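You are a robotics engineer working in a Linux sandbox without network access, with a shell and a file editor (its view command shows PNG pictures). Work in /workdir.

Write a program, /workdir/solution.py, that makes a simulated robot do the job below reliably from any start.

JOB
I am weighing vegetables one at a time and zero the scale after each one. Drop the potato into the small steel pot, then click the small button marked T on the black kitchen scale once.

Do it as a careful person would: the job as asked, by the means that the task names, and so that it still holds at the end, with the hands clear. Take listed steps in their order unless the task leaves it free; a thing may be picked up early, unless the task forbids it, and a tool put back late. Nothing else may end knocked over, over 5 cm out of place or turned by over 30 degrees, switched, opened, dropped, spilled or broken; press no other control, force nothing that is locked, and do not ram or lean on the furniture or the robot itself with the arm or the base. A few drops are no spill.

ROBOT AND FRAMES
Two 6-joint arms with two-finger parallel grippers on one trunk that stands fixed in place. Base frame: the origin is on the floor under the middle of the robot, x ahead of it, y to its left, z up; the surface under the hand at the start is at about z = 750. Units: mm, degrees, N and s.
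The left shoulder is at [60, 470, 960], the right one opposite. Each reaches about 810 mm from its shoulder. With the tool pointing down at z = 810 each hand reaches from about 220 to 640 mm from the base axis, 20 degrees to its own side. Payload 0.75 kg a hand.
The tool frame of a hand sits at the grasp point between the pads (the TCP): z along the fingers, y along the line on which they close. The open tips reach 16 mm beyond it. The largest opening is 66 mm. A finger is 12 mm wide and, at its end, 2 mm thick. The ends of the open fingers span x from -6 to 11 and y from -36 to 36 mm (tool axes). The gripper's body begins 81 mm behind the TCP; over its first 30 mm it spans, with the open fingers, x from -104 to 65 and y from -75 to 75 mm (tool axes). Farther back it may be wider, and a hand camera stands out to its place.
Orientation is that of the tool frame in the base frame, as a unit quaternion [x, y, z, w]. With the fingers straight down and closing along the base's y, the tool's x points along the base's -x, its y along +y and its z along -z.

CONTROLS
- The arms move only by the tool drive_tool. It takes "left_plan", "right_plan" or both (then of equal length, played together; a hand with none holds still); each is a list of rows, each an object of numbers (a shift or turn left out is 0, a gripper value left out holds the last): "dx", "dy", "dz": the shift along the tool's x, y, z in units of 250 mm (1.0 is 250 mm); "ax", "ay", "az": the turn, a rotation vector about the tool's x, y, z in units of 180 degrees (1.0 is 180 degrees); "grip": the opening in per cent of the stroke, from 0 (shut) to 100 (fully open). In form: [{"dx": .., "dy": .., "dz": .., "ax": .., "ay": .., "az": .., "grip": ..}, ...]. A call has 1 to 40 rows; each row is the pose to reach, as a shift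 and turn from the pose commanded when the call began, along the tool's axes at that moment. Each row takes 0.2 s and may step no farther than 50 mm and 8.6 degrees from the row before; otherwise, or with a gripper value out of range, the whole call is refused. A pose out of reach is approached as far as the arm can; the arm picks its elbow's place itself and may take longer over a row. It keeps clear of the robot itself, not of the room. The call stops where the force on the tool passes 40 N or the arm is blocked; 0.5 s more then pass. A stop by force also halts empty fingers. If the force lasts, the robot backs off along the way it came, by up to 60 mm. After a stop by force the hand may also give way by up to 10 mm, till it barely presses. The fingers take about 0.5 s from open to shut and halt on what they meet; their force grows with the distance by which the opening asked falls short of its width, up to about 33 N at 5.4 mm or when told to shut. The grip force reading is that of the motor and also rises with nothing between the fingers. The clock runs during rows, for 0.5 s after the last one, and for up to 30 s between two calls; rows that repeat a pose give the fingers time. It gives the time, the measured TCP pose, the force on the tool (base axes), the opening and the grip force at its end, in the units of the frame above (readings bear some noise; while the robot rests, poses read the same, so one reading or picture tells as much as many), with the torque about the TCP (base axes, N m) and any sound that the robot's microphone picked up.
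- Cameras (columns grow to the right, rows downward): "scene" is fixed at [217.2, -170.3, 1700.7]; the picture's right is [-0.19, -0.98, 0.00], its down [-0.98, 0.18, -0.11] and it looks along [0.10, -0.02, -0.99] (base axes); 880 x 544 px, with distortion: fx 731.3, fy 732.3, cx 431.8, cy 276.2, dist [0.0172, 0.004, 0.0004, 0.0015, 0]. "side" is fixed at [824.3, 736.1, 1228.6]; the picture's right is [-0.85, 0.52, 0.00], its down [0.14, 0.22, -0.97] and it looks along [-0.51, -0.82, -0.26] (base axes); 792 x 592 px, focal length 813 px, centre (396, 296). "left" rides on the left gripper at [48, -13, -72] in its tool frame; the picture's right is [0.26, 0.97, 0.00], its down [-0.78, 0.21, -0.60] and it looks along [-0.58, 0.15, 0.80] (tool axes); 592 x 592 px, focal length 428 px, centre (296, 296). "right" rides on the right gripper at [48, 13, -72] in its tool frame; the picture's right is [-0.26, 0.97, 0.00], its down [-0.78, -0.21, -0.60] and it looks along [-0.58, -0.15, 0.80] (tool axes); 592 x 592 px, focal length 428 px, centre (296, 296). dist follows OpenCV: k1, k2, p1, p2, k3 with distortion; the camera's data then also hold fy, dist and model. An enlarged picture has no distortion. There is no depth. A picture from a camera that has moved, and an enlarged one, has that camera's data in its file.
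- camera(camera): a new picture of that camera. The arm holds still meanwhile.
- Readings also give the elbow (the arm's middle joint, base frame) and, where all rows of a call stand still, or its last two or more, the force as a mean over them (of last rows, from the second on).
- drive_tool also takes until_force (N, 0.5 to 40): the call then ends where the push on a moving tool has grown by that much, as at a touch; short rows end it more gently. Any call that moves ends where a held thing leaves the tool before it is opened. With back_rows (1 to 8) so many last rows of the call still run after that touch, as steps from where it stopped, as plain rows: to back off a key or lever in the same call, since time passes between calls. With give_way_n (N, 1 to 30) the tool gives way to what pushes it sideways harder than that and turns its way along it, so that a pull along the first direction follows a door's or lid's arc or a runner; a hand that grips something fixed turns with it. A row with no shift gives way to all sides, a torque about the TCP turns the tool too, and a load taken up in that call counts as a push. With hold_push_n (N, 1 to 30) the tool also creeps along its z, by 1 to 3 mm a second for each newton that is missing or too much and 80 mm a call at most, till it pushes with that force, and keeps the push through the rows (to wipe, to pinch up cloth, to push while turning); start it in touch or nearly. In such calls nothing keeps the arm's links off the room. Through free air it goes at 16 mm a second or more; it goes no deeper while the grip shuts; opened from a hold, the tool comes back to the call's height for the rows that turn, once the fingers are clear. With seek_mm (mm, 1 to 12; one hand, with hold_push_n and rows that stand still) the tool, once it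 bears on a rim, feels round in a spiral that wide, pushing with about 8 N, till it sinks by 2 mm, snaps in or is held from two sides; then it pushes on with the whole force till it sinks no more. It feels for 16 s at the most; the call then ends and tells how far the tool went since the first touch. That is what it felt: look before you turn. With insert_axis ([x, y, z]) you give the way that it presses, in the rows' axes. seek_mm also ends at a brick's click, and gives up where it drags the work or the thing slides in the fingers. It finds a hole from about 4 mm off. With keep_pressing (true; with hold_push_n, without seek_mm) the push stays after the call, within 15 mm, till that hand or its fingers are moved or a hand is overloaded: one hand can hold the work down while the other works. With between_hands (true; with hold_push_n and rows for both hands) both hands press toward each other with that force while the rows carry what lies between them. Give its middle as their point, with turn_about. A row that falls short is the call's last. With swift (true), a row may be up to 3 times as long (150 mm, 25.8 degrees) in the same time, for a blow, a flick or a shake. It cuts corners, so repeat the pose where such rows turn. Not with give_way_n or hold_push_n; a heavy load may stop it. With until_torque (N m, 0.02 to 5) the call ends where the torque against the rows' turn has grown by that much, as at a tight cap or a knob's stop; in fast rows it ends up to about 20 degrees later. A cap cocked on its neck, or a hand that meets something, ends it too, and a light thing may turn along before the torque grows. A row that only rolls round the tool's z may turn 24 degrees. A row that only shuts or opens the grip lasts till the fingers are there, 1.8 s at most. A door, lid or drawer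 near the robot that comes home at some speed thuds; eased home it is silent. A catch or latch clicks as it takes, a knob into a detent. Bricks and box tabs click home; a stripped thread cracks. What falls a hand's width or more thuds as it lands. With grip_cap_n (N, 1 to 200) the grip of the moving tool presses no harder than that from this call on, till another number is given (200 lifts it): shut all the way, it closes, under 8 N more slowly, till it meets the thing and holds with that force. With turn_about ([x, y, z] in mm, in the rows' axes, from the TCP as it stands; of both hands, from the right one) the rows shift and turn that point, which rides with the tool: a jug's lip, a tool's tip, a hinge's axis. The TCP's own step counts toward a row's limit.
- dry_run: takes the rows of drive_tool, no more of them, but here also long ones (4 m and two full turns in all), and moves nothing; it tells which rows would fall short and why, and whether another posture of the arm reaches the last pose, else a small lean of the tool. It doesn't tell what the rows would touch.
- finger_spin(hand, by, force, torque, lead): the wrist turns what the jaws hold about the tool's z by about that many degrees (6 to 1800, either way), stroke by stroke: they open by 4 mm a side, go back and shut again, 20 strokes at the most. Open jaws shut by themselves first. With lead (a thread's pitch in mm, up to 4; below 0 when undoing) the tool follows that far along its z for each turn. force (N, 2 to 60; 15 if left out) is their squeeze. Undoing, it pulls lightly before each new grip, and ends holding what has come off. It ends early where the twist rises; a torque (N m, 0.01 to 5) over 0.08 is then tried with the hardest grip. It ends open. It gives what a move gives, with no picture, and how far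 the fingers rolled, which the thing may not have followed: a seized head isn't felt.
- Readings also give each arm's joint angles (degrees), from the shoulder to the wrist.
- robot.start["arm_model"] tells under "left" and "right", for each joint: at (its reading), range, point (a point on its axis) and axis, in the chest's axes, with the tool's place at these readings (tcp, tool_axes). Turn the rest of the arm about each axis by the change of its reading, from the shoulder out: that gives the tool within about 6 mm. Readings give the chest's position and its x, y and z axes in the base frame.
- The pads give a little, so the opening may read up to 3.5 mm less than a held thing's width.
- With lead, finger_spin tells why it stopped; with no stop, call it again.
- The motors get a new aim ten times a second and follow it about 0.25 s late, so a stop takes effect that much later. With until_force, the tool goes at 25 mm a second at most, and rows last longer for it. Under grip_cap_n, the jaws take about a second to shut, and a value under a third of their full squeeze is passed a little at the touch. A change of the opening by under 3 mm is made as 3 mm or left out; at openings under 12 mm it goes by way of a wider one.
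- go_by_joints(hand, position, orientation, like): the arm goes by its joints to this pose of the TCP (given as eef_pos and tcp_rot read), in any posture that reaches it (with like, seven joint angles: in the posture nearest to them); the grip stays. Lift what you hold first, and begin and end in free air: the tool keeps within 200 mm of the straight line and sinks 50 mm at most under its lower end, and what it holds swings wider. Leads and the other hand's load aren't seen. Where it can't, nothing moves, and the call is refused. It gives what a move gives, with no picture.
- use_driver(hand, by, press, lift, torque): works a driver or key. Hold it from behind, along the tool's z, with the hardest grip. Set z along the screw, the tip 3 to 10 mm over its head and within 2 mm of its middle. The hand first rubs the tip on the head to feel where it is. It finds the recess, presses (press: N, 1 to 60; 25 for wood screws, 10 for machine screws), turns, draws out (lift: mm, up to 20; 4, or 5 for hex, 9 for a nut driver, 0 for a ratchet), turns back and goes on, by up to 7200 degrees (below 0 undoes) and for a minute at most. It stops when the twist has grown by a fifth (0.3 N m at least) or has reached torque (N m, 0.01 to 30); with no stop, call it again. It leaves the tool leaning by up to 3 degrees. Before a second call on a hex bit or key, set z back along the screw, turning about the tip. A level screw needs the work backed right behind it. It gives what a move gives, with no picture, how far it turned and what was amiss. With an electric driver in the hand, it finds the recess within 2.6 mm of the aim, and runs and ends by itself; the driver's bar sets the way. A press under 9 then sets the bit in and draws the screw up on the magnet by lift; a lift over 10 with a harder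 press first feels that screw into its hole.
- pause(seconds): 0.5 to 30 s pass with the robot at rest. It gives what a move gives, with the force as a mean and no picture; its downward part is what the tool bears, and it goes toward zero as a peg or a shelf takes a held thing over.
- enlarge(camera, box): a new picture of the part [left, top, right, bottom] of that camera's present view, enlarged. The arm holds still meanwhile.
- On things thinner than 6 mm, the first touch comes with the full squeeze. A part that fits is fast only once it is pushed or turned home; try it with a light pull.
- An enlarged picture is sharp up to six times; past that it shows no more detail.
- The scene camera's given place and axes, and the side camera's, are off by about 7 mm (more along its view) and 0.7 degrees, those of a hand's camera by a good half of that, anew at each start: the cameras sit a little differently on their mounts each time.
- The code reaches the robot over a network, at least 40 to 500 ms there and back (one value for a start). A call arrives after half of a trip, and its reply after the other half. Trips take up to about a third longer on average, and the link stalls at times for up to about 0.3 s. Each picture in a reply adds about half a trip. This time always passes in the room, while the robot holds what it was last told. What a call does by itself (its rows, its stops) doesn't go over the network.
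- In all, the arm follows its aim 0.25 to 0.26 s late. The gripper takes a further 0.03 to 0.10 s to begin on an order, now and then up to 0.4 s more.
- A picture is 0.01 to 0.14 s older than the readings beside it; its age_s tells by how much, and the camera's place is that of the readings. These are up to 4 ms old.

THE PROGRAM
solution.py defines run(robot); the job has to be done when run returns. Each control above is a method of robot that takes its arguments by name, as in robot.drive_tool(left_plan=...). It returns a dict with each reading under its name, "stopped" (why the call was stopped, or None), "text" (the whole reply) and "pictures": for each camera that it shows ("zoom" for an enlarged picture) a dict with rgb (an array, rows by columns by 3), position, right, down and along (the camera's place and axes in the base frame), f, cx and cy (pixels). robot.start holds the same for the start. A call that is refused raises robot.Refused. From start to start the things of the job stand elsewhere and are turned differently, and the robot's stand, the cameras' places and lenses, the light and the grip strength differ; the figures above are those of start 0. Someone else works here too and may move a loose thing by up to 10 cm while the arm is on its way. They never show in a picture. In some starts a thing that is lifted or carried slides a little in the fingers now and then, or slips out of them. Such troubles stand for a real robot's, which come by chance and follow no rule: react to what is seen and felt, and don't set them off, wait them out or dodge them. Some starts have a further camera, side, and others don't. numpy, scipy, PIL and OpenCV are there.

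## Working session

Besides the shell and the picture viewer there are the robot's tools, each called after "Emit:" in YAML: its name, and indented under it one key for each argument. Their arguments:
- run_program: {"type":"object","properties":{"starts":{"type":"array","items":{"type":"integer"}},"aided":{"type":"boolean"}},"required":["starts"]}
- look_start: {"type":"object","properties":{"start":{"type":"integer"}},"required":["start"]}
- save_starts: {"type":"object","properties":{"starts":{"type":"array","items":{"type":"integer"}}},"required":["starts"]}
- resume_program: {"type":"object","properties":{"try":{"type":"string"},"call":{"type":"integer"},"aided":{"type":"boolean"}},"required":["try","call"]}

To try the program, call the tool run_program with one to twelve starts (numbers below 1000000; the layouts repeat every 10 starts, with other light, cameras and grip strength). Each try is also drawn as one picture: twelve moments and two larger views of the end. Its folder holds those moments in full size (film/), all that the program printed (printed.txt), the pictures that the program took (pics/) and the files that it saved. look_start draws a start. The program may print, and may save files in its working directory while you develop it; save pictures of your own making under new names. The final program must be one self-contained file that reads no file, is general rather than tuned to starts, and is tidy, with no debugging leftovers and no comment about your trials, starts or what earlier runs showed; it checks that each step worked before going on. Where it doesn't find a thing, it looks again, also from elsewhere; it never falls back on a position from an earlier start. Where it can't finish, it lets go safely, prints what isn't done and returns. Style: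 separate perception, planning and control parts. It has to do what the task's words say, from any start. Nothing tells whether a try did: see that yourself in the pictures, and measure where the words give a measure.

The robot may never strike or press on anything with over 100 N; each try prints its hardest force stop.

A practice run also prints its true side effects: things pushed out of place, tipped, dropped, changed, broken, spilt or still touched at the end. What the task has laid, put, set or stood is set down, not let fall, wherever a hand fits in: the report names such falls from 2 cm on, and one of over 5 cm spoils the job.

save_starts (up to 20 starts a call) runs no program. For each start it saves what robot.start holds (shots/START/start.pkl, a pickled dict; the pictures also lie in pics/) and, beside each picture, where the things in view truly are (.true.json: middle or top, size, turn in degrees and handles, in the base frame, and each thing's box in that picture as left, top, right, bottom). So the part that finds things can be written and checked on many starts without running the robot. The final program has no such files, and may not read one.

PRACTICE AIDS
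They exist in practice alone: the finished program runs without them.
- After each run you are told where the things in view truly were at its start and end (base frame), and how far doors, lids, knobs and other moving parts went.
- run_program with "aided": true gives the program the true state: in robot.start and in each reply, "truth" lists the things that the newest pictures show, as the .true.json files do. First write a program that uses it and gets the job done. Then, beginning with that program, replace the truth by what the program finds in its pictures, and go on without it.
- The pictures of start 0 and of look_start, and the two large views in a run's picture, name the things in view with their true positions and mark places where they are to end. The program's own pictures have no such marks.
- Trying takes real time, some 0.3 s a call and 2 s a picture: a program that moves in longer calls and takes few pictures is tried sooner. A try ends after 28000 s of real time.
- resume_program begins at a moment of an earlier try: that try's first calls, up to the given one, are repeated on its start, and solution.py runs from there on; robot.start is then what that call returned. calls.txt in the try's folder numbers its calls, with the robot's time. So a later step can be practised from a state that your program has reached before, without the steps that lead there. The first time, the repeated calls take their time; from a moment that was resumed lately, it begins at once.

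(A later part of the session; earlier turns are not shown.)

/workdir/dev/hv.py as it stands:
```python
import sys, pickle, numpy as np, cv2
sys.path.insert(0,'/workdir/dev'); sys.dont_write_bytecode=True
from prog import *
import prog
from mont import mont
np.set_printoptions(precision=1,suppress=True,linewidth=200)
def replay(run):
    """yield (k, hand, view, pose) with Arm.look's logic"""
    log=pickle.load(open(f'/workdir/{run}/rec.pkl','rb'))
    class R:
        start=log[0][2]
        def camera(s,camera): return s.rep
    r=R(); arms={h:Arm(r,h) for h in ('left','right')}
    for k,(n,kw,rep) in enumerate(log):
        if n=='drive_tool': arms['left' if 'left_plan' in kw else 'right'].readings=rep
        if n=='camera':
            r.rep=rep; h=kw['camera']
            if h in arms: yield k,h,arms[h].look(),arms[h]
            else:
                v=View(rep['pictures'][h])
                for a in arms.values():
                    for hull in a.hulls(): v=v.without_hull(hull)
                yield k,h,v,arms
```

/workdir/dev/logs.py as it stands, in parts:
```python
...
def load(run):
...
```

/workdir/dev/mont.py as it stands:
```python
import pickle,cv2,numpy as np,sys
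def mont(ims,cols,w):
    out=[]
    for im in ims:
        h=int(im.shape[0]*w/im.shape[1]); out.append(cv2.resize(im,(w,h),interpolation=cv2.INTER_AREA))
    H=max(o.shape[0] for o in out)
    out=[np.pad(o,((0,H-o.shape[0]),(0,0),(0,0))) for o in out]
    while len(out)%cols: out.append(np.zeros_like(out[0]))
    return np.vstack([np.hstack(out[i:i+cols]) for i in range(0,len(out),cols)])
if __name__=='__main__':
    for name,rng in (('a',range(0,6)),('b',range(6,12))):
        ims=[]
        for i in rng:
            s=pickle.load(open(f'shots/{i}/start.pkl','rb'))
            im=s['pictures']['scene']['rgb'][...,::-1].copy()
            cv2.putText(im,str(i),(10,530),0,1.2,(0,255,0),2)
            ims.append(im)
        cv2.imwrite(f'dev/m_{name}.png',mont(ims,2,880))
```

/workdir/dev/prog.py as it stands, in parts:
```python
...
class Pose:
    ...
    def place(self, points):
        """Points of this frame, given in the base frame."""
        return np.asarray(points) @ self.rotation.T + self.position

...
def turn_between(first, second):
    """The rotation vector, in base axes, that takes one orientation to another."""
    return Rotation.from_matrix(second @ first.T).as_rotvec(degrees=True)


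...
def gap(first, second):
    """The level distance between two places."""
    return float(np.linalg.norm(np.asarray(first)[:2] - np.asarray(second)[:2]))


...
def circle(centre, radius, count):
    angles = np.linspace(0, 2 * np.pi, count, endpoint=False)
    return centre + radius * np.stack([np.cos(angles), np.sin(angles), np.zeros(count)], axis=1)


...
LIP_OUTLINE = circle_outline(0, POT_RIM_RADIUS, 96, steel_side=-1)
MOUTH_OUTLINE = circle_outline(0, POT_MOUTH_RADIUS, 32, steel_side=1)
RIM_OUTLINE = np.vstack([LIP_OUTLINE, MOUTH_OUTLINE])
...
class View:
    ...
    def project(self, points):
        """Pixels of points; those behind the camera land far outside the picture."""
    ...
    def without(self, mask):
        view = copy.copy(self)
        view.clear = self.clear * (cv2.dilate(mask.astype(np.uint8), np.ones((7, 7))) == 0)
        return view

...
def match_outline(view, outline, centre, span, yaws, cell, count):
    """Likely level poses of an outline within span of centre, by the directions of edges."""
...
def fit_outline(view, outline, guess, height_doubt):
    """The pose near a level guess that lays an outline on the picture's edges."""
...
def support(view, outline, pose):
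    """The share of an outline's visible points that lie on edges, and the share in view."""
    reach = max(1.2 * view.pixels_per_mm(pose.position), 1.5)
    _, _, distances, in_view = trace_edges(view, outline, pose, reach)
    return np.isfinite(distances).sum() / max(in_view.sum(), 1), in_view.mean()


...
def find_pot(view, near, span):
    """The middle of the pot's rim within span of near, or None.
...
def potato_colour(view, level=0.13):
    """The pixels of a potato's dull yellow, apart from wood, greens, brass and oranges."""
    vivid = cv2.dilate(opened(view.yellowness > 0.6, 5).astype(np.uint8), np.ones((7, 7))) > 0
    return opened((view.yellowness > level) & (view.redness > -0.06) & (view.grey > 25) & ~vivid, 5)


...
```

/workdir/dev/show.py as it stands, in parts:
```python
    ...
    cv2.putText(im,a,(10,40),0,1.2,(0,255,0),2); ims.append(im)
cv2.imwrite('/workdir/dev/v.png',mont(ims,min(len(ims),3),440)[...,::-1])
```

Emit:
run_program:
  starts: [5,26,29,34,35,36,37,38,39,40]

```text
start 5: the program ran to its end; ended at 309 s after 154 calls; force stops 0; side effects: none; picture: runs/009_start5/film.png
truly, at the start (base frame, mm): potato middle [568.0, -3.0, 772.0], turned 173.0 degrees; small steel pot middle [488.0, -160.0, 808.0], turned -90.0 degrees; kitchen scale tare button middle [384.0, -215.0, 769.0], slid to -0.0 (shut 0.0, open 2.0); spice mill crank middle [616.0, -200.0, 909.0], turned to 0.0 degrees (shut 0.0, open 360.0); kitchen scale middle [470.0, -160.0, 759.0], turned -90.0 degrees; steel plate middle [580.0, -440.0, 762.0], turned 102.0 degrees; steel bowl middle [630.0, -490.0, 773.0], turned 157.0 degrees; box spice mill middle [680.0, -200.0, 816.0], turned 180.0 degrees
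truly, at the end (base frame, mm): potato middle [470.0, -154.0, 795.0], turned 90.0 degrees; small steel pot middle [488.0, -160.0, 808.0], turned -90.0 degrees; kitchen scale tare button middle [384.0, -215.0, 769.0], slid to -0.0 (shut 0.0, open 2.0); spice mill crank middle [616.0, -200.0, 909.0], turned to 0.0 degrees (shut 0.0, open 360.0); kitchen scale middle [470.0, -160.0, 759.0], turned -90.0 degrees; steel plate middle [580.0, -440.0, 762.0], turned 102.0 degrees; steel bowl middle [630.0, -490.0, 773.0], turned 157.0 degrees
truly, parts that move: kitchen scale tare button slides from 0 (shut) to 2 (open) mm: -0 at the start, -0 to -0 on the way, -0 at the end; spice mill crank turns from 0 (shut) to 360 (open) degrees: 0 at the start, 0 to 0 on the way, 0 at the end; spice mill drawer slides from 0 (shut) to 70 (open) mm: 0 at the start, 0 to 0 on the way, 0 at the end
Looking again: the potato is off its expected place.
Looking again: the left hand has no room or reach for its next step.
Looking again: the left hand could not line up with its goal.
Looking again: the left hand could not line up with its goal.
Looking again: the potato is off its expected place.
Done: the potato is in the pot and the T button was clicked once.

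start 26: the program ran to its end; ended at 91 s after 48 calls; force stops 0; side effects: none; picture: runs/009_start26/film.png
truly, at the start (base frame, mm): potato middle [341.0, 42.0, 772.0], turned -93.0 degrees; small steel pot middle [438.0, -110.0, 808.0], turned -90.0 degrees; kitchen scale tare button middle [334.0, -165.0, 769.0], slid to -0.0 (shut 0.0, open 2.0); spice mill crank middle [566.0, -150.0, 909.0], turned to 0.0 degrees (shut 0.0, open 360.0); kitchen scale middle [420.0, -110.0, 759.0], turned -90.0 degrees; steel plate middle [530.0, -390.0, 762.0], turned 102.0 degrees; box spice mill middle [630.0, -150.0, 816.0], turned 180.0 degrees; spice mill drawer middle [630.0, -128.0, 774.0], slid to 0.0 (shut 0.0, open 70.0); steel bowl middle [580.0, -440.0, 773.0], turned 157.0 degrees
truly, at the end (base frame, mm): potato middle [418.0, -118.0, 795.0], turned -95.0 degrees; small steel pot middle [438.0, -110.0, 808.0], turned -90.0 degrees; kitchen scale tare button middle [334.0, -165.0, 769.0], slid to -0.0 (shut 0.0, open 2.0); steel plate middle [530.0, -390.0, 762.0], turned 102.0 degrees; spice mill crank middle [566.0, -150.0, 909.0], turned to 0.0 degrees (shut 0.0, open 360.0); steel bowl middle [580.0, -440.0, 773.0], turned 157.0 degrees; kitchen scale middle [420.0, -110.0, 759.0], turned -90.0 degrees
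truly, parts that move: kitchen scale tare button slides from 0 (shut) to 2 (open) mm: -0 at the start, -0 to -0 on the way, -0 at the end; spice mill crank turns from 0 (shut) to 360 (open) degrees: 0 at the start, 0 to 0 on the way, 0 at the end; spice mill drawer slides from 0 (shut) to 70 (open) mm: 0 at the start, 0 to 0 on the way, 0 at the end
Looking again: the potato is off its expected place.
Done: the potato is in the pot and the T button was clicked once.

start 29: the program ran to its end; ended at 71 s after 43 calls; force stops 0; side effects: none; picture: runs/009_start29/film.png
truly, at the start (base frame, mm): potato middle [298.0, 37.0, 772.0], turned -68.0 degrees; small steel pot middle [438.0, -110.0, 808.0], turned -90.0 degrees; kitchen scale tare button middle [334.0, -165.0, 769.0], slid to -0.0 (shut 0.0, open 2.0); spice mill crank middle [566.0, -150.0, 909.0], turned to 0.0 degrees (shut 0.0, open 360.0); kitchen scale middle [420.0, -110.0, 759.0], turned -90.0 degrees; steel plate middle [530.0, -390.0, 762.0], turned 102.0 degrees; box spice mill middle [630.0, -150.0, 816.0], turned 180.0 degrees; spice mill drawer middle [630.0, -128.0, 774.0], slid to 0.0 (shut 0.0, open 70.0); steel bowl middle [580.0, -440.0, 773.0], turned 157.0 degrees
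truly, at the end (base frame, mm): potato middle [448.0, -113.0, 794.0], turned -80.0 degrees; small steel pot middle [443.0, -111.0, 808.0], turned -88.0 degrees; kitchen scale tare button middle [334.0, -165.0, 769.0], slid to -0.0 (shut 0.0, open 2.0); steel plate middle [530.0, -390.0, 762.0], turned 102.0 degrees; spice mill crank middle [566.0, -150.0, 909.0], turned to 0.0 degrees (shut 0.0, open 360.0); steel bowl middle [580.0, -440.0, 773.0], turned 157.0 degrees; kitchen scale middle [420.0, -110.0, 759.0], turned -90.0 degrees
truly, parts that move: kitchen scale tare button slides from 0 (shut) to 2 (open) mm: -0 at the start, -0 to -0 on the way, -0 at the end; spice mill crank turns from 0 (shut) to 360 (open) degrees: 0 at the start, 0 to 0 on the way, 0 at the end; spice mill drawer slides from 0 (shut) to 70 (open) mm: 0 at the start, 0 to 0 on the way, 0 at the end
Looking again: the potato does not show in the pot.
Done: the potato is in the pot and the T button was clicked once.

start 34: the program ran to its end; ended at 85 s after 50 calls; force stops 0; side effects: none; picture: runs/009_start34/film.png
truly, at the start (base frame, mm): potato middle [369.0, 92.0, 772.0], turned -73.0 degrees; small steel pot middle [438.0, -60.0, 808.0], turned -90.0 degrees; kitchen scale tare button middle [334.0, -115.0, 769.0], slid to -0.0 (shut 0.0, open 2.0); spice mill crank middle [566.0, -100.0, 909.0], turned to 0.0 degrees (shut 0.0, open 360.0); kitchen scale middle [420.0, -60.0, 759.0], turned -90.0 degrees; box spice mill middle [630.0, -100.0, 816.0], turned 180.0 degrees; steel plate middle [530.0, -340.0, 762.0], turned 102.0 degrees; spice mill drawer middle [630.0, -78.0, 774.0], slid to 0.0 (shut 0.0, open 70.0)
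truly, at the end (base frame, mm): potato middle [451.0, -59.0, 795.0], turned -72.0 degrees; small steel pot middle [438.0, -60.0, 808.0], turned -90.0 degrees; kitchen scale tare button middle [334.0, -115.0, 769.0], slid to -0.0 (shut 0.0, open 2.0); steel plate middle [530.0, -340.0, 762.0], turned 102.0 degrees; steel bowl middle [580.0, -390.0, 773.0], turned 157.0 degrees; spice mill crank middle [566.0, -100.0, 909.0], turned to 0.0 degrees (shut 0.0, open 360.0); kitchen scale middle [420.0, -60.0, 759.0], turned -90.0 degrees
truly, parts that move: kitchen scale tare button slides from 0 (shut) to 2 (open) mm: -0 at the start, -0 to -0 on the way, -0 at the end; spice mill crank turns from 0 (shut) to 360 (open) degrees: 0 at the start, 0 to 0 on the way, 0 at the end; spice mill drawer slides from 0 (shut) to 70 (open) mm: 0 at the start, 0 to 0 on the way, 0 at the end
Looking again: the potato is off its expected place.
Done: the potato is in the pot and the T button was clicked once.

start 35: the program ran to its end; ended at 150 s after 73 calls; force stops 0; side effects: none; picture: runs/009_start35/film.png
truly, at the start (base frame, mm): potato middle [568.0, -3.0, 772.0], turned 173.0 degrees; small steel pot middle [488.0, -160.0, 808.0], turned -90.0 degrees; kitchen scale tare button middle [384.0, -215.0, 769.0], slid to -0.0 (shut 0.0, open 2.0); spice mill crank middle [616.0, -200.0, 909.0], turned to 0.0 degrees (shut 0.0, open 360.0); steel plate middle [580.0, -440.0, 762.0], turned 102.0 degrees; kitchen scale middle [470.0, -160.0, 759.0], turned -90.0 degrees; steel bowl middle [630.0, -490.0, 773.0], turned 157.0 degrees; box spice mill middle [680.0, -200.0, 816.0], turned 180.0 degrees; spice mill drawer middle [680.0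, -178.0, 774.0], slid to 0.0 (shut 0.0, open 70.0)
truly, at the end (base frame, mm): potato middle [478.0, -150.0, 795.0], turned 91.0 degrees; small steel pot middle [488.0, -160.0, 808.0], turned -90.0 degrees; kitchen scale tare button middle [384.0, -215.0, 769.0], slid to -0.0 (shut 0.0, open 2.0); spice mill crank middle [616.0, -200.0, 909.0], turned to 0.0 degrees (shut 0.0, open 360.0); kitchen scale middle [470.0, -160.0, 759.0], turned -90.0 degrees; steel plate middle [580.0, -440.0, 762.0], turned 102.0 degrees; steel bowl middle [630.0, -490.0, 773.0], turned 157.0 degrees
truly, parts that move: kitchen scale tare button slides from 0 (shut) to 2 (open) mm: -0 at the start, -0 to -0 on the way, -0 at the end; spice mill crank turns from 0 (shut) to 360 (open) degrees: 0 at the start, 0 to 0 on the way, 0 at the end; spice mill drawer slides from 0 (shut) to 70 (open) mm: 0 at the start, 0 to 0 on the way, 0 at the end
Looking again: the potato is off its expected place.
Done: the potato is in the pot and the T button was clicked once.

start 36: the program ran to its end; ended at 72 s after 42 calls; force stops 0; side effects: none; picture: runs/009_start36/film.png
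truly, at the start (base frame, mm): potato middle [341.0, 42.0, 772.0], turned -93.0 degrees; small steel pot middle [438.0, -110.0, 808.0], turned -90.0 degrees; kitchen scale tare button middle [334.0, -165.0, 769.0], slid to -0.0 (shut 0.0, open 2.0); spice mill crank middle [566.0, -150.0, 909.0], turned to 0.0 degrees (shut 0.0, open 360.0); kitchen scale middle [420.0, -110.0, 759.0], turned -90.0 degrees; box spice mill middle [630.0, -150.0, 816.0], turned 180.0 degrees; spice mill drawer middle [630.0, -128.0, 774.0], slid to 0.0 (shut 0.0, open 70.0)
truly, at the end (base frame, mm): potato middle [439.0, -113.0, 794.0], turned -95.0 degrees; small steel pot middle [438.0, -110.0, 808.0], turned -90.0 degrees; kitchen scale tare button middle [334.0, -165.0, 769.0], slid to -0.0 (shut 0.0, open 2.0); steel plate middle [530.0, -390.0, 762.0], turned 102.0 degrees; spice mill crank middle [566.0, -150.0, 909.0], turned to 0.0 degrees (shut 0.0, open 360.0); steel bowl middle [580.0, -440.0, 773.0], turned 157.0 degrees; kitchen scale middle [420.0, -110.0, 759.0], turned -90.0 degrees
truly, parts that move: kitchen scale tare button slides from 0 (shut) to 2 (open) mm: -0 at the start, -0 to -0 on the way, -0 at the end; spice mill crank turns from 0 (shut) to 360 (open) degrees: 0 at the start, 0 to 0 on the way, 0 at the end; spice mill drawer slides from 0 (shut) to 70 (open) mm: 0 at the start, 0 to 0 on the way, 0 at the end
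Done: the potato is in the pot and the T button was clicked once.

start 37: the program ran to its end; ended at 110 s after 73 calls; force stops 0; side effects: none; picture: runs/009_start37/film.png
truly, at the start (base frame, mm): potato middle [488.0, 56.0, 772.0], turned 8.0 degrees; small steel pot middle [438.0, -110.0, 808.0], turned -90.0 degrees; kitchen scale tare button middle [334.0, -165.0, 769.0], slid to -0.0 (shut 0.0, open 2.0); kitchen scale middle [420.0, -110.0, 759.0], turned -90.0 degrees; spice mill crank middle [566.0, -150.0, 909.0], turned to 0.0 degrees (shut 0.0, open 360.0); box spice mill middle [630.0, -150.0, 816.0], turned 180.0 degrees; spice mill drawer middle [630.0, -128.0, 774.0], slid to 0.0 (shut 0.0, open 70.0); steel plate middle [530.0, -390.0, 762.0], turned 102.0 degrees
truly, at the end (base frame, mm): potato middle [449.0, -113.0, 794.0], turned 10.0 degrees; small steel pot middle [440.0, -112.0, 808.0], turned -91.0 degrees; kitchen scale tare button middle [334.0, -165.0, 769.0], slid to -0.0 (shut 0.0, open 2.0); spice mill crank middle [566.0, -150.0, 909.0], turned to 0.0 degrees (shut 0.0, open 360.0); steel plate middle [530.0, -390.0, 762.0], turned 102.0 degrees; steel bowl middle [580.0, -440.0, 773.0], turned 157.0 degrees; kitchen scale middle [420.0, -110.0, 759.0], turned -90.0 degrees
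truly, parts that move: kitchen scale tare button slides from 0 (shut) to 2 (open) mm: -0 at the start, -0 to -0 on the way, -0 at the end; spice mill crank turns from 0 (shut) to 360 (open) degrees: 0 at the start, 0 to 0 on the way, 0 at the end; spice mill drawer slides from 0 (shut) to 70 (open) mm: 0 at the start, 0 to 0 on the way, 0 at the end
Done: the potato is in the pot and the T button was clicked once.

start 38: the program ran to its end; ended at 92 s after 50 calls; force stops 0; side effects: none; picture: runs/009_start38/film.png
truly, at the start (base frame, mm): potato middle [433.0, -23.0, 772.0], turned 12.0 degrees; small steel pot middle [438.0, -160.0, 808.0], turned -90.0 degrees; kitchen scale tare button middle [334.0, -215.0, 769.0], slid to -0.0 (shut 0.0, open 2.0); spice mill crank middle [566.0, -200.0, 909.0], turned to 0.0 degrees (shut 0.0, open 360.0); kitchen scale middle [420.0, -160.0, 759.0], turned -90.0 degrees; box spice mill middle [630.0, -200.0, 816.0], turned 180.0 degrees; steel plate middle [530.0, -440.0, 762.0], turned 102.0 degrees; spice mill drawer middle [630.0, -178.0, 774.0], slid to 0.0 (shut 0.0, open 70.0); steel bowl middle [580.0, -490.0, 773.0], turned 157.0 degrees
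truly, at the end (base frame, mm): potato middle [440.0, -171.0, 795.0], turned 34.0 degrees; small steel pot middle [438.0, -160.0, 808.0], turned -90.0 degrees; kitchen scale tare button middle [334.0, -215.0, 769.0], slid to -0.0 (shut 0.0, open 2.0); spice mill crank middle [566.0, -200.0, 909.0], turned to 0.0 degrees (shut 0.0, open 360.0); steel plate middle [530.0, -440.0, 762.0], turned 102.0 degrees; kitchen scale middle [420.0, -160.0, 759.0], turned -90.0 degrees; steel bowl middle [580.0, -490.0, 773.0], turned 157.0 degrees; box spice mill middle [630.0, -200.0, 816.0], turned 180.0 degrees
truly, parts that move: kitchen scale tare button slides from 0 (shut) to 2 (open) mm: -0 at the start, -0 to -0 on the way, -0 at the end; spice mill crank turns from 0 (shut) to 360 (open) degrees: 0 at the start, 0 to 0 on the way, 0 at the end; spice mill drawer slides from 0 (shut) to 70 (open) mm: 0 at the start, 0 to 0 on the way, 0 at the end
Looking again: the pot is not under the hand.
Done: the potato is in the pot and the T button was clicked once.

start 39: the program ran to its end; ended at 101 s after 50 calls; force stops 0; side effects: none; picture: runs/009_start39/film.png
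truly, at the start (base frame, mm): potato middle [298.0, 37.0, 772.0], turned -69.0 degrees; small steel pot middle [438.0, -110.0, 808.0], turned -90.0 degrees; kitchen scale tare button middle [334.0, -165.0, 769.0], slid to -0.0 (shut 0.0, open 2.0); kitchen scale middle [420.0, -110.0, 759.0], turned -90.0 degrees; spice mill crank middle [566.0, -150.0, 909.0], turned to 0.0 degrees (shut 0.0, open 360.0)
truly, at the end (base frame, mm): potato middle [438.0, -110.0, 794.0], turned -65.0 degrees; small steel pot middle [438.0, -110.0, 808.0], turned -90.0 degrees; kitchen scale tare button middle [334.0, -165.0, 769.0], slid to -0.0 (shut 0.0, open 2.0); steel plate middle [530.0, -390.0, 762.0], turned 102.0 degrees; spice mill crank middle [566.0, -150.0, 909.0], turned to 0.0 degrees (shut 0.0, open 360.0); steel bowl middle [580.0, -440.0, 773.0], turned 157.0 degrees; kitchen scale middle [420.0, -110.0, 759.0], turned -90.0 degrees
truly, parts that move: kitchen scale tare button slides from 0 (shut) to 2 (open) mm: -0 at the start, -0 to -0 on the way, -0 at the end; spice mill crank turns from 0 (shut) to 360 (open) degrees: 0 at the start, 0 to 0 on the way, 0 at the end; spice mill drawer slides from 0 (shut) to 70 (open) mm: 0 at the start, 0 to 0 on the way, 0 at the end
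Looking again: the potato is off its expected place.
Done: the potato is in the pot and the T button was clicked once.

start 40: the program ran to its end; ended at 67 s after 42 calls; force stops 0; side effects: none; picture: runs/009_start40/film.png
truly, at the start (base frame, mm): potato middle [404.0, -23.0, 772.0], turned -170.0 degrees; small steel pot middle [438.0, -160.0, 808.0], turned -90.0 degrees; kitchen scale tare button middle [334.0, -215.0, 769.0], slid to -0.0 (shut 0.0, open 2.0); spice mill crank middle [566.0, -200.0, 909.0], turned to 0.0 degrees (shut 0.0, open 360.0); kitchen scale middle [420.0, -160.0, 759.0], turned -90.0 degrees; box spice mill middle [630.0, -200.0, 816.0], turned 180.0 degrees; steel plate middle [530.0, -440.0, 762.0], turned 102.0 degrees; spice mill drawer middle [630.0, -178.0, 774.0], slid to 0.0 (shut 0.0, open 70.0); steel bowl middle [580.0, -490.0, 773.0], turned 157.0 degrees
truly, at the end (base frame, mm): potato middle [432.0, -154.0, 794.0], turned -154.0 degrees; small steel pot middle [438.0, -160.0, 808.0], turned -90.0 degrees; kitchen scale tare button middle [334.0, -215.0, 769.0], slid to -0.0 (shut 0.0, open 2.0); spice mill crank middle [566.0, -200.0, 909.0], turned to 0.0 degrees (shut 0.0, open 360.0); steel plate middle [530.0, -440.0, 762.0], turned 102.0 degrees; kitchen scale middle [420.0, -160.0, 759.0], turned -90.0 degrees; steel bowl middle [580.0, -490.0, 773.0], turned 157.0 degrees; box spice mill middle [630.0, -200.0, 816.0], turned 180.0 degrees
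truly, parts that move: kitchen scale tare button slides from 0 (shut) to 2 (open) mm: -0 at the start, -0 to -0 on the way, -0 at the end; spice mill crank turns from 0 (shut) to 360 (open) degrees: 0 at the start, 0 to 0 on the way, 0 at the end; spice mill drawer slides from 0 (shut) to 70 (open) mm: 0 at the start, 0 to 0 on the way, 0 at the end
Done: the potato is in the pot and the T button was clicked once.
```

```bash
cd /workdir; F='plan_route\|camera_shift'; grep -v "$F" runs/009_start29/log.txt | cut -c1-160 | sed -n '/t=2[0-9]/,$p' | head -60; echo; grep -v "$F" runs/009_start37/log.txt | cut -c1-160 | grep -A22 plan_release | head -50; echo;  grep -v "$F" runs/009_start38/log.txt | cut -c1-160 | grep -B22 "not under"
```

```text
  [13] t=20.2 right rows=3 pos=[304.2, 35.3, 772.7] F=[-11.2, -22.7, 4.2] open=48.2 heard=None stop=None
  [14] t=23.2 right rows=12 pos=[291.8, 42.0, 927.0] F=[-7.9, -18.4, -9.2] open=48.2 heard=None stop=None
    err [-0.2 -0.8 -6. ] [-0.4  0.4  0.1]
    plan_release: [ 432.2 -109.8  837.1] yaw -48 lean 0 roll -0 cost 1.6 (0.2s)
  [15] t=26.1 right rows=10 pos=[430.1, -109.6, 929.9] F=[19.6, 20.1, 1.1] open=48.2 heard=None stop=None
    err [-2.1  0.2 -3.1] [ 0.3  0.6 -0.3]
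  [16] camera {'camera': 'right'}
    find_pot: [ 440.5 -113.4  847.1] (0.0s)
    plan_release: [ 443.1 -116.2  819.1] yaw -48 lean 0 roll -0 cost 2.2 (0.5s)
  [17] t=28.1 right rows=3 pos=[443.3, -115.5, 938.5] F=[-19.8, -17.2, -5.7] open=48.2 heard=None stop=None
    err [0.2 0.7 5.5] [ 0.7 -0.3  0.1]
  [18] camera {'camera': 'right'}
    find_pot: [ 441.7 -114.2  847.1] (0.0s)
    plan_release: [ 443.4 -117.5  827.1] yaw -63 lean 0 roll -0 cost 2.3 (0.7s)
  [19] t=30.6 right rows=5 pos=[443.2, -118.5, 932.5] F=[-0.6, 0.8, 1.8] open=48.2 heard=None stop=None
    err [-0.2 -1.  -0.5] [-0.5  0.3  0.4]
  [20] camera {'camera': 'right'}
    find_pot: [ 440.6 -113.8  846.4] (0.0s)
    plan_release: [ 442.4 -117.2  826.4] yaw -62 lean 0 roll -0 cost 1.4 (0.2s)
  [21] t=32.3 right rows=3 pos=[443.9, -116.6, 916.9] F=[5.2, 2.9, 4.8] open=48.2 heard=None stop=None
    err [1.5 0.6 0.5] [ 0.1 -0.1 -0.5]
  [22] camera {'camera': 'right'}
    find_pot: [ 449.3 -115.7  833.6] (0.1s)
    plan_release: [ 451.  -119.   821.6] yaw -63 lean 0 roll -0 cost 2.4 (0.7s)
  [23] t=36.1 right rows=11 pos=[451.4, -118.4, 821.8] F=[3.0, 3.7, 5.9] open=48.2 heard=None stop=None
    err [0.4 0.6 0.2] [ 0.2 -0.1 -0. ]
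  [24] t=38.0 right rows=3 pos=[451.6, -118.3, 821.7] F=[1.1, 0.8, -1.0] open=56.2 heard=None stop=None
  [25] t=40.4 right rows=9 pos=[450.4, -120.5, 928.5] F=[-2.8, -3.4, -8.3] open=56.2 heard=None stop=None
    err [-0.7 -1.7 -4.5] [-0.5  0.3 -0. ]
  [26] t=41.8 right rows=3 pos=[450.8, -120.3, 929.6] F=[4.7, 4.4, -4.7] open=66.0 heard=None stop=None
  [27] camera {'camera': 'right'}
    find_pot: None (0.1s)
Looking again: the potato does not show in the pot.
  [28] t=47.3 right rows=23 pos=[326.1, -380.0, 1052.7] F=[12.4, 5.9, 3.6] open=66.0 heard=None stop=None
    err [-3.9  0.   2.7] [ 1.1 -0.5 -0.1]
  [29] camera {'camera': 'scene'}
    find_pot: [ 438.3 -102.9  850.3] (0.1s)
    find_scale_case: [ 418.2 -102.4  767.8] yaw 0.1 (0.6s)
    find_mill: [ 634.  -141.9] (0.0s)
    shows_potato_in_pot: True (0.0s)
    plan_press: [ 335.6 -156.   799.1] yaw 27 lean 5 roll 0 cost 0.4 (0.1s)
  [30] t=51.1 right rows=11 pos=[326.5, -164.0, 929.5] F=[-9.2, -11.5, -0.5] open=66.0 heard=None stop=None
    err [ 1.1 -2.1 -3.5] [-0.7 -0.2 -0.4]
  [31] camera {'camera': 'right'}
    find_pot: [ 446.5 -114.8  848.3] (0.0s)
    find_scale: [ 425.5 -115.3  766.2] yaw -0.8 (0.2s)
    plan_press: [ 341.9 -167.2  797.6] yaw 27 lean 5 roll -1 cost 0.1 (0.1s)
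  [32] t=54.0 right rows=9 pos=[337.7, -167.5, 860.0] F=[1.7, 3.7, 7.2] open=66.0 heard=None stop=None
    err [1.  1.1 0.6] [0.  0.2 0.3]
  [33] camera {'camera': 'right'}
    find_pot: [ 443.9 -111.3  847.9] (0.1s)
    find_scale: [ 421.8 -111.   767.3] yaw 0.0 (0.1s)
  [34] t=57.1 right rows=3 pos=[338.1, -169.2, 858.1] F=[2.2, 3.0, 5.7] open=0.0 heard=None stop=None
    plan_press: [ 338.9 -164.3  798.7] yaw 27 lean 5 roll -1 cost 0.1 (0.1s)
  [35] t=58.8 right rows=5 pos=[336.8, -163.6, 827.6] F=[2.9, 2.3, 6.1] open=0.0 heard=None stop=None
    err [0.2 1.3 1.1] [ 0.3  0.1 -0.3]
  [36] camera {'camera': 'right'}
    find_pot: None (0.0s)
    find_scale: [ 421.  -109.4  766.8] yaw 0.4 (0.1s)
  [37] camera {'camera': 'scene'}

    plan_release: [ 441.  -102.8  828. ] yaw 37 lean 0 roll 0 cost 1.6 (0.2s)
  [41] t=66.9 right rows=10 pos=[441.3, -100.9, 942.0] F=[-10.3, -9.7, -6.8] open=49.5 heard=None stop=None
  [42] t=68.1 right rows=3 pos=[441.1, -102.3, 940.3] F=[4.4, 3.6, 5.0] open=49.5 heard=None stop=None
    err [0.1 0.5 7.3] [ 0.8 -0.2 -0.4]
  [43] camera {'camera': 'right'}
    find_pot: [ 448.6 -113.7  848. ] (0.0s)
    plan_release: [ 451.6 -111.5  820. ] yaw 36 lean 0 roll 0 cost 2.3 (0.5s)
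  [44] t=70.6 right rows=5 pos=[449.4, -113.3, 909.1] F=[-4.4, -3.4, 2.9] open=49.5 heard=None stop=None
    err [-2.2 -1.8 -0.9] [ 0.3 -0.   0.1]
  [45] camera {'camera': 'right'}
    find_pot: [ 446.1 -113.5  845.5] (0.1s)
    plan_release: [ 449.2 -111.3  825.5] yaw 36 lean 0 roll 0 cost 2.2 (0.5s)
  [46] t=73.9 right rows=10 pos=[451.4, -110.2, 826.6] F=[2.2, 0.4, 4.7] open=49.5 heard=None stop=None
    err [2.2 1.1 1.1] [-0.1 -0.  -0.1]
  [47] t=75.3 right rows=3 pos=[450.9, -110.0, 826.3] F=[-3.6, -4.8, 3.6] open=57.6 heard=None stop=None
  [48] t=77.8 right rows=9 pos=[449.9, -110.8, 927.7] F=[0.3, -1.6, -8.5] open=57.6 heard=None stop=None
    err [-0.9 -1.2 -5.3] [-0.4  0.5 -0.2]
  [49] t=79.0 right rows=3 pos=[449.8, -110.7, 929.0] F=[-0.1, 0.2, -9.5] open=65.7 heard=None stop=None
  [50] camera {'camera': 'right'}
    find_pot: [ 447.9 -115.1  845.8] (0.1s)
    shows_potato_in_pot: True (0.0s)
    plan_press: [ 330.6 -158.8  798.8] yaw 36 lean 0 roll 0 cost 0.1 (0.0s)
  [51] t=81.3 right rows=7 pos=[330.7, -156.3, 937.2] F=[13.2, 13.6, 0.5] open=65.7 heard=None stop=None
    err [0.1 2.5 4.2] [ 0.4 -0.6 -0. ]
  [52] camera {'camera': 'right'}
    find_pot: [ 444.4 -102.8  850.9] (0.0s)
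    find_scale: [ 428.8 -106.6  767.1] yaw 5.5 (0.2s)
    plan_press: [ 351.4 -167.5  798.5] yaw 35 lean 5 roll -0 cost 0.5 (0.0s)
  [53] t=83.1 right rows=3 pos=[339.3, -174.1, 932.2] F=[12.5, 13.8, -0.1] open=65.7 heard=None stop=None
    err [-1.9 -0.7 -0.8] [-0.2  0.2 -0. ]
  [54] camera {'camera': 'right'}
    find_pot: [ 441.3 -103.8  849.9] (0.0s)
    find_scale: [ 425.9 -107.4  765.5] yaw 5.8 (0.2s)
    plan_press: [ 348.5 -168.8  797.3] yaw 35 lean 10 roll -1 cost 0.5 (0.0s)

  [14] t=34.3 right rows=6 pos=[407.3, -13.1, 810.8] F=[3.2, 5.0, 5.8] open=65.9 heard=None stop=None
    err [-0.8  1.4  0.2] [-0.1  0.  -0.1]
  [15] camera {'camera': 'right'}
    find_potato: [423.9 -21.4 771.3] yaw 31.7 (0.0s)
    find_pot: None (0.0s)
  [16] camera {'camera': 'scene'}
    find_pot: [ 434.1 -155.2  844.8] (0.0s)
    plan_grasp: [424.1 -19.4 779.7] yaw 18 lean 25 roll -12 cost 7.7 (0.5s)
  [17] t=37.0 right rows=5 pos=[424.1, -20.1, 779.6] F=[-8.7, -13.4, 5.7] open=65.9 heard=None stop=None
    err [ 0.  -0.7 -0.1] [0.1 0.2 0.3]
  [18] camera {'camera': 'right'}
    find_potato: [426.6 -21.5 772.5] yaw 31.0 (0.0s)
    plan_grasp: [428.1 -19.9 779.2] yaw 16 lean 20 roll -10 cost 7.2 (0.5s)
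  [19] t=39.5 right rows=3 pos=[426.0, -20.0, 779.5] F=[-3.7, -6.2, 5.3] open=51.8 heard=None stop=None
  [20] t=42.8 right rows=13 pos=[355.0, -4.2, 922.7] F=[0.8, -1.0, -10.8] open=51.8 heard=None stop=None
  [21] t=44.0 right rows=3 pos=[356.6, -0.9, 933.6] F=[3.8, 10.0, -4.7] open=51.8 heard=None stop=None
    err [-0.6  1.8  0.6] [ 0.1 -0.1 -0.1]
    plan_release: [ 441.8 -157.9  820.6] yaw 78 lean 0 roll 0 cost 3.0 (1.0s)
  [22] t=49.0 right rows=17 pos=[441.7, -157.9, 934.0] F=[13.9, 12.9, -3.5] open=51.8 heard=None stop=None
    err [-0.1 -0.   1. ] [ 0.8  0.2 -0.1]
  [23] camera {'camera': 'right'}
    find_pot: None (0.1s)
Looking again: the pot is not under the hand.
```

```bash
cd /workdir; cat > dev/ev_pot.py <<'EOF'
from hv import *
ims=[]
for a in sys.argv[1:]:
    run,ks,near=a.split(':'); ks=list(map(int,ks.split(','))); near=np.array(eval(near),float)
    log=pickle.load(open(f'runs/{run}/rec.pkl','rb'))
    for k,h,view,arm in replay('runs/'+run):
        if k>max(ks): break
        if k not in ks: continue
        res=find_pot(view,near,130)
        view=view.without(potato_colour(view))
        im=np.ascontiguousarray(log[k][2]['pictures'][h]['rgb']).copy(); im[view.clear==0]//=2
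        print(run,k,res)
        for j,guess in enumerate(match_outline(view, RIM_OUTLINE, near, 130, [0.0], 1.5, 4)+[Pose(near,np.eye(3))]):
            p = fit_outline(view, RIM_OUTLINE, guess, 5.0)
            print('  ',guess.position,p.position,turn_between(np.eye(3),p.rotation),'%.2f %.2f'%support(view, LIP_OUTLINE, p),'%.2f %.2f'%support(view, MOUTH_OUTLINE, p))
            if j==0 or (res is not None and gap(res,p.position)<0.01):
                for q in view.project(p.place(RIM_OUTLINE[:,:3])): cv2.circle(im,tuple(np.round(q).astype(int)),2,(255,0,0) if j==0 else (0,0,255),-1)
        cv2.putText(im,str(k),(10,560),0,1.2,(0,255,0),2)
        ims.append(im)
cv2.imwrite('/workdir/dev/v.png',mont(ims,3,520)[...,::-1])
EOF
python dev/ev_pot.py "009_start29:16,20,22,27:(440.6,-113.8,846.4)" "009_start38:23:(438,-158,848)" "009_start37:45:(448.6,-113.7,848)"
```

```text
009_start29 16 [ 440.4 -113.2  847. ]
   [ 443.6 -113.8  846.4] [ 440.4 -113.2  847. ] [-0.6 -0.6  0.1] 1.00 0.24 0.50 0.25
   [ 433.1 -106.3  846.4] [ 440.3 -113.2  846.9] [-0.5 -0.7  0.1] 1.00 0.23 0.43 0.22
   [ 407.6 -130.3  846.4] [ 407.1 -130.   845.9] [ 0.1 -0.3  0. ] 0.56 0.19 0.30 0.31
   [428.6 -95.8 846.4] [ 440.4 -113.3  846.9] [-0.6 -0.7  0.3] 1.00 0.23 0.43 0.22
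   [ 440.6 -113.8  846.4] [ 440.4 -113.1  846.9] [-0.6 -0.6  0. ] 1.00 0.23 0.43 0.22
009_start29 20 [ 440.7 -113.8  846.4]
   [ 440.6 -115.3  846.4] [ 440.7 -113.8  846.4] [-0.1 -0.7  0.1] 1.00 0.26 0.56 0.28
   [ 437.6 -104.8  846.4] [ 440.7 -113.9  846.4] [-0.  -0.7  0.1] 1.00 0.26 0.56 0.28
   [ 446.6 -125.8  846.4] [ 440.7 -113.9  846.3] [-0.  -0.7  0.1] 1.00 0.26 0.44 0.28
   [436.1 -94.3 846.4] [ 440.6 -113.8  846.4] [-0.1 -0.7  0.1] 1.00 0.26 0.56 0.28
   [ 440.6 -113.8  846.4] [ 440.7 -114.   846.4] [-0.  -0.8  0.1] 1.00 0.26 0.50 0.25
009_start29 22 [ 449.1 -115.4  833.7]
   [ 439.1 -112.3  846.4] [ 440.6 -113.5  846.6] [ 0.1 -0.5  0.1] 1.00 0.26 0.30 0.31
   [ 437.6 -101.8  846.4] [ 440.7 -113.5  846.5] [ 0.  -0.4  0.1] 1.00 0.26 0.30 0.31
   [ 442.1 -122.8  846.4] [ 440.7 -113.5  846.6] [ 0.1 -0.4  0. ] 1.00 0.26 0.30 0.31
   [ 452.6 -127.3  846.4] [ 449.1 -115.4  833.7] [0.  0.4 0.1] 1.00 0.27 0.88 0.25
   [ 440.6 -113.8  846.4] [ 440.8 -113.5  846.6] [ 0.  -0.3  0. ] 1.00 0.26 0.30 0.31
009_start29 27 [ 446.5 -115.6  846.6]
   [ 445.1 -115.3  846.4] [ 446.5 -115.6  846.6] [ 0.3 -0.2  0.1] 0.91 0.55 0.75 0.62
   [ 455.6 -115.3  846.4] [ 454.9 -118.9  833.7] [-0.8  0.3  0.4] 0.44 0.59 0.71 0.66
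   [ 569.6 -125.8  846.4] [ 568.  -125.   847.2] [-0.2  0.1  0. ] 0.27 0.43 0.17 0.38
   [ 352.1 -188.8  846.4] [ 351.4 -187.1  847.3] [-0.1 -0.1  0. ] 0.36 0.38 0.09 0.34
   [ 440.6 -113.8  846.4] [ 446.6 -115.6  846.5] [ 0.3 -0.1  0.1] 0.91 0.55 0.75 0.62
009_start38 23 [ 432.7 -156.1  849.3]
   [ 432. -155.  848.] [ 432.7 -156.1  849.4] [1.  1.1 0.4] 1.00 0.28 0.45 0.34
   [ 426.  -165.5  848. ] [ 432.6 -156.1  849.4] [1.  0.9 0.3] 1.00 0.28 0.45 0.34
   [ 438.  -144.5  848. ] [ 432.7 -156.1  849.3] [ 1.   1.1 -0. ] 1.00 0.28 0.55 0.34
   [ 465.  -186.5  848. ] [ 462.1 -185.5  848.8] [0.  0.1 0. ] 0.42 0.25 0.42 0.38
   [ 438. -158.  848.] [ 436.3 -156.   841.6] [0.6 0.3 0.1] 0.58 0.32 0.82 0.34
009_start37 45 [ 445.9 -113.3  845.5]
   [ 444.1 -113.7  848. ] [ 445.9 -113.3  845.5] [-0.9 -0.3 -0.1] 1.00 0.28 0.70 0.31
   [ 454.6 -109.2  848. ] [ 445.9 -113.4  845.4] [-0.9 -0.3 -0.1] 0.96 0.28 0.60 0.31
   [ 433.6 -121.2  848. ] [ 445.9 -113.3  845.4] [-0.9 -0.3 -0.1] 1.00 0.28 0.60 0.31
   [514.6 -25.2 848. ] [514.5 -19.9 848.2] [ 0.1  0.  -0. ] 0.56 0.28 0.00 0.25
   [ 448.6 -113.7  848. ] [ 445.9 -113.4  845.4] [-0.9 -0.3 -0.1] 0.96 0.28 0.60 0.31
```

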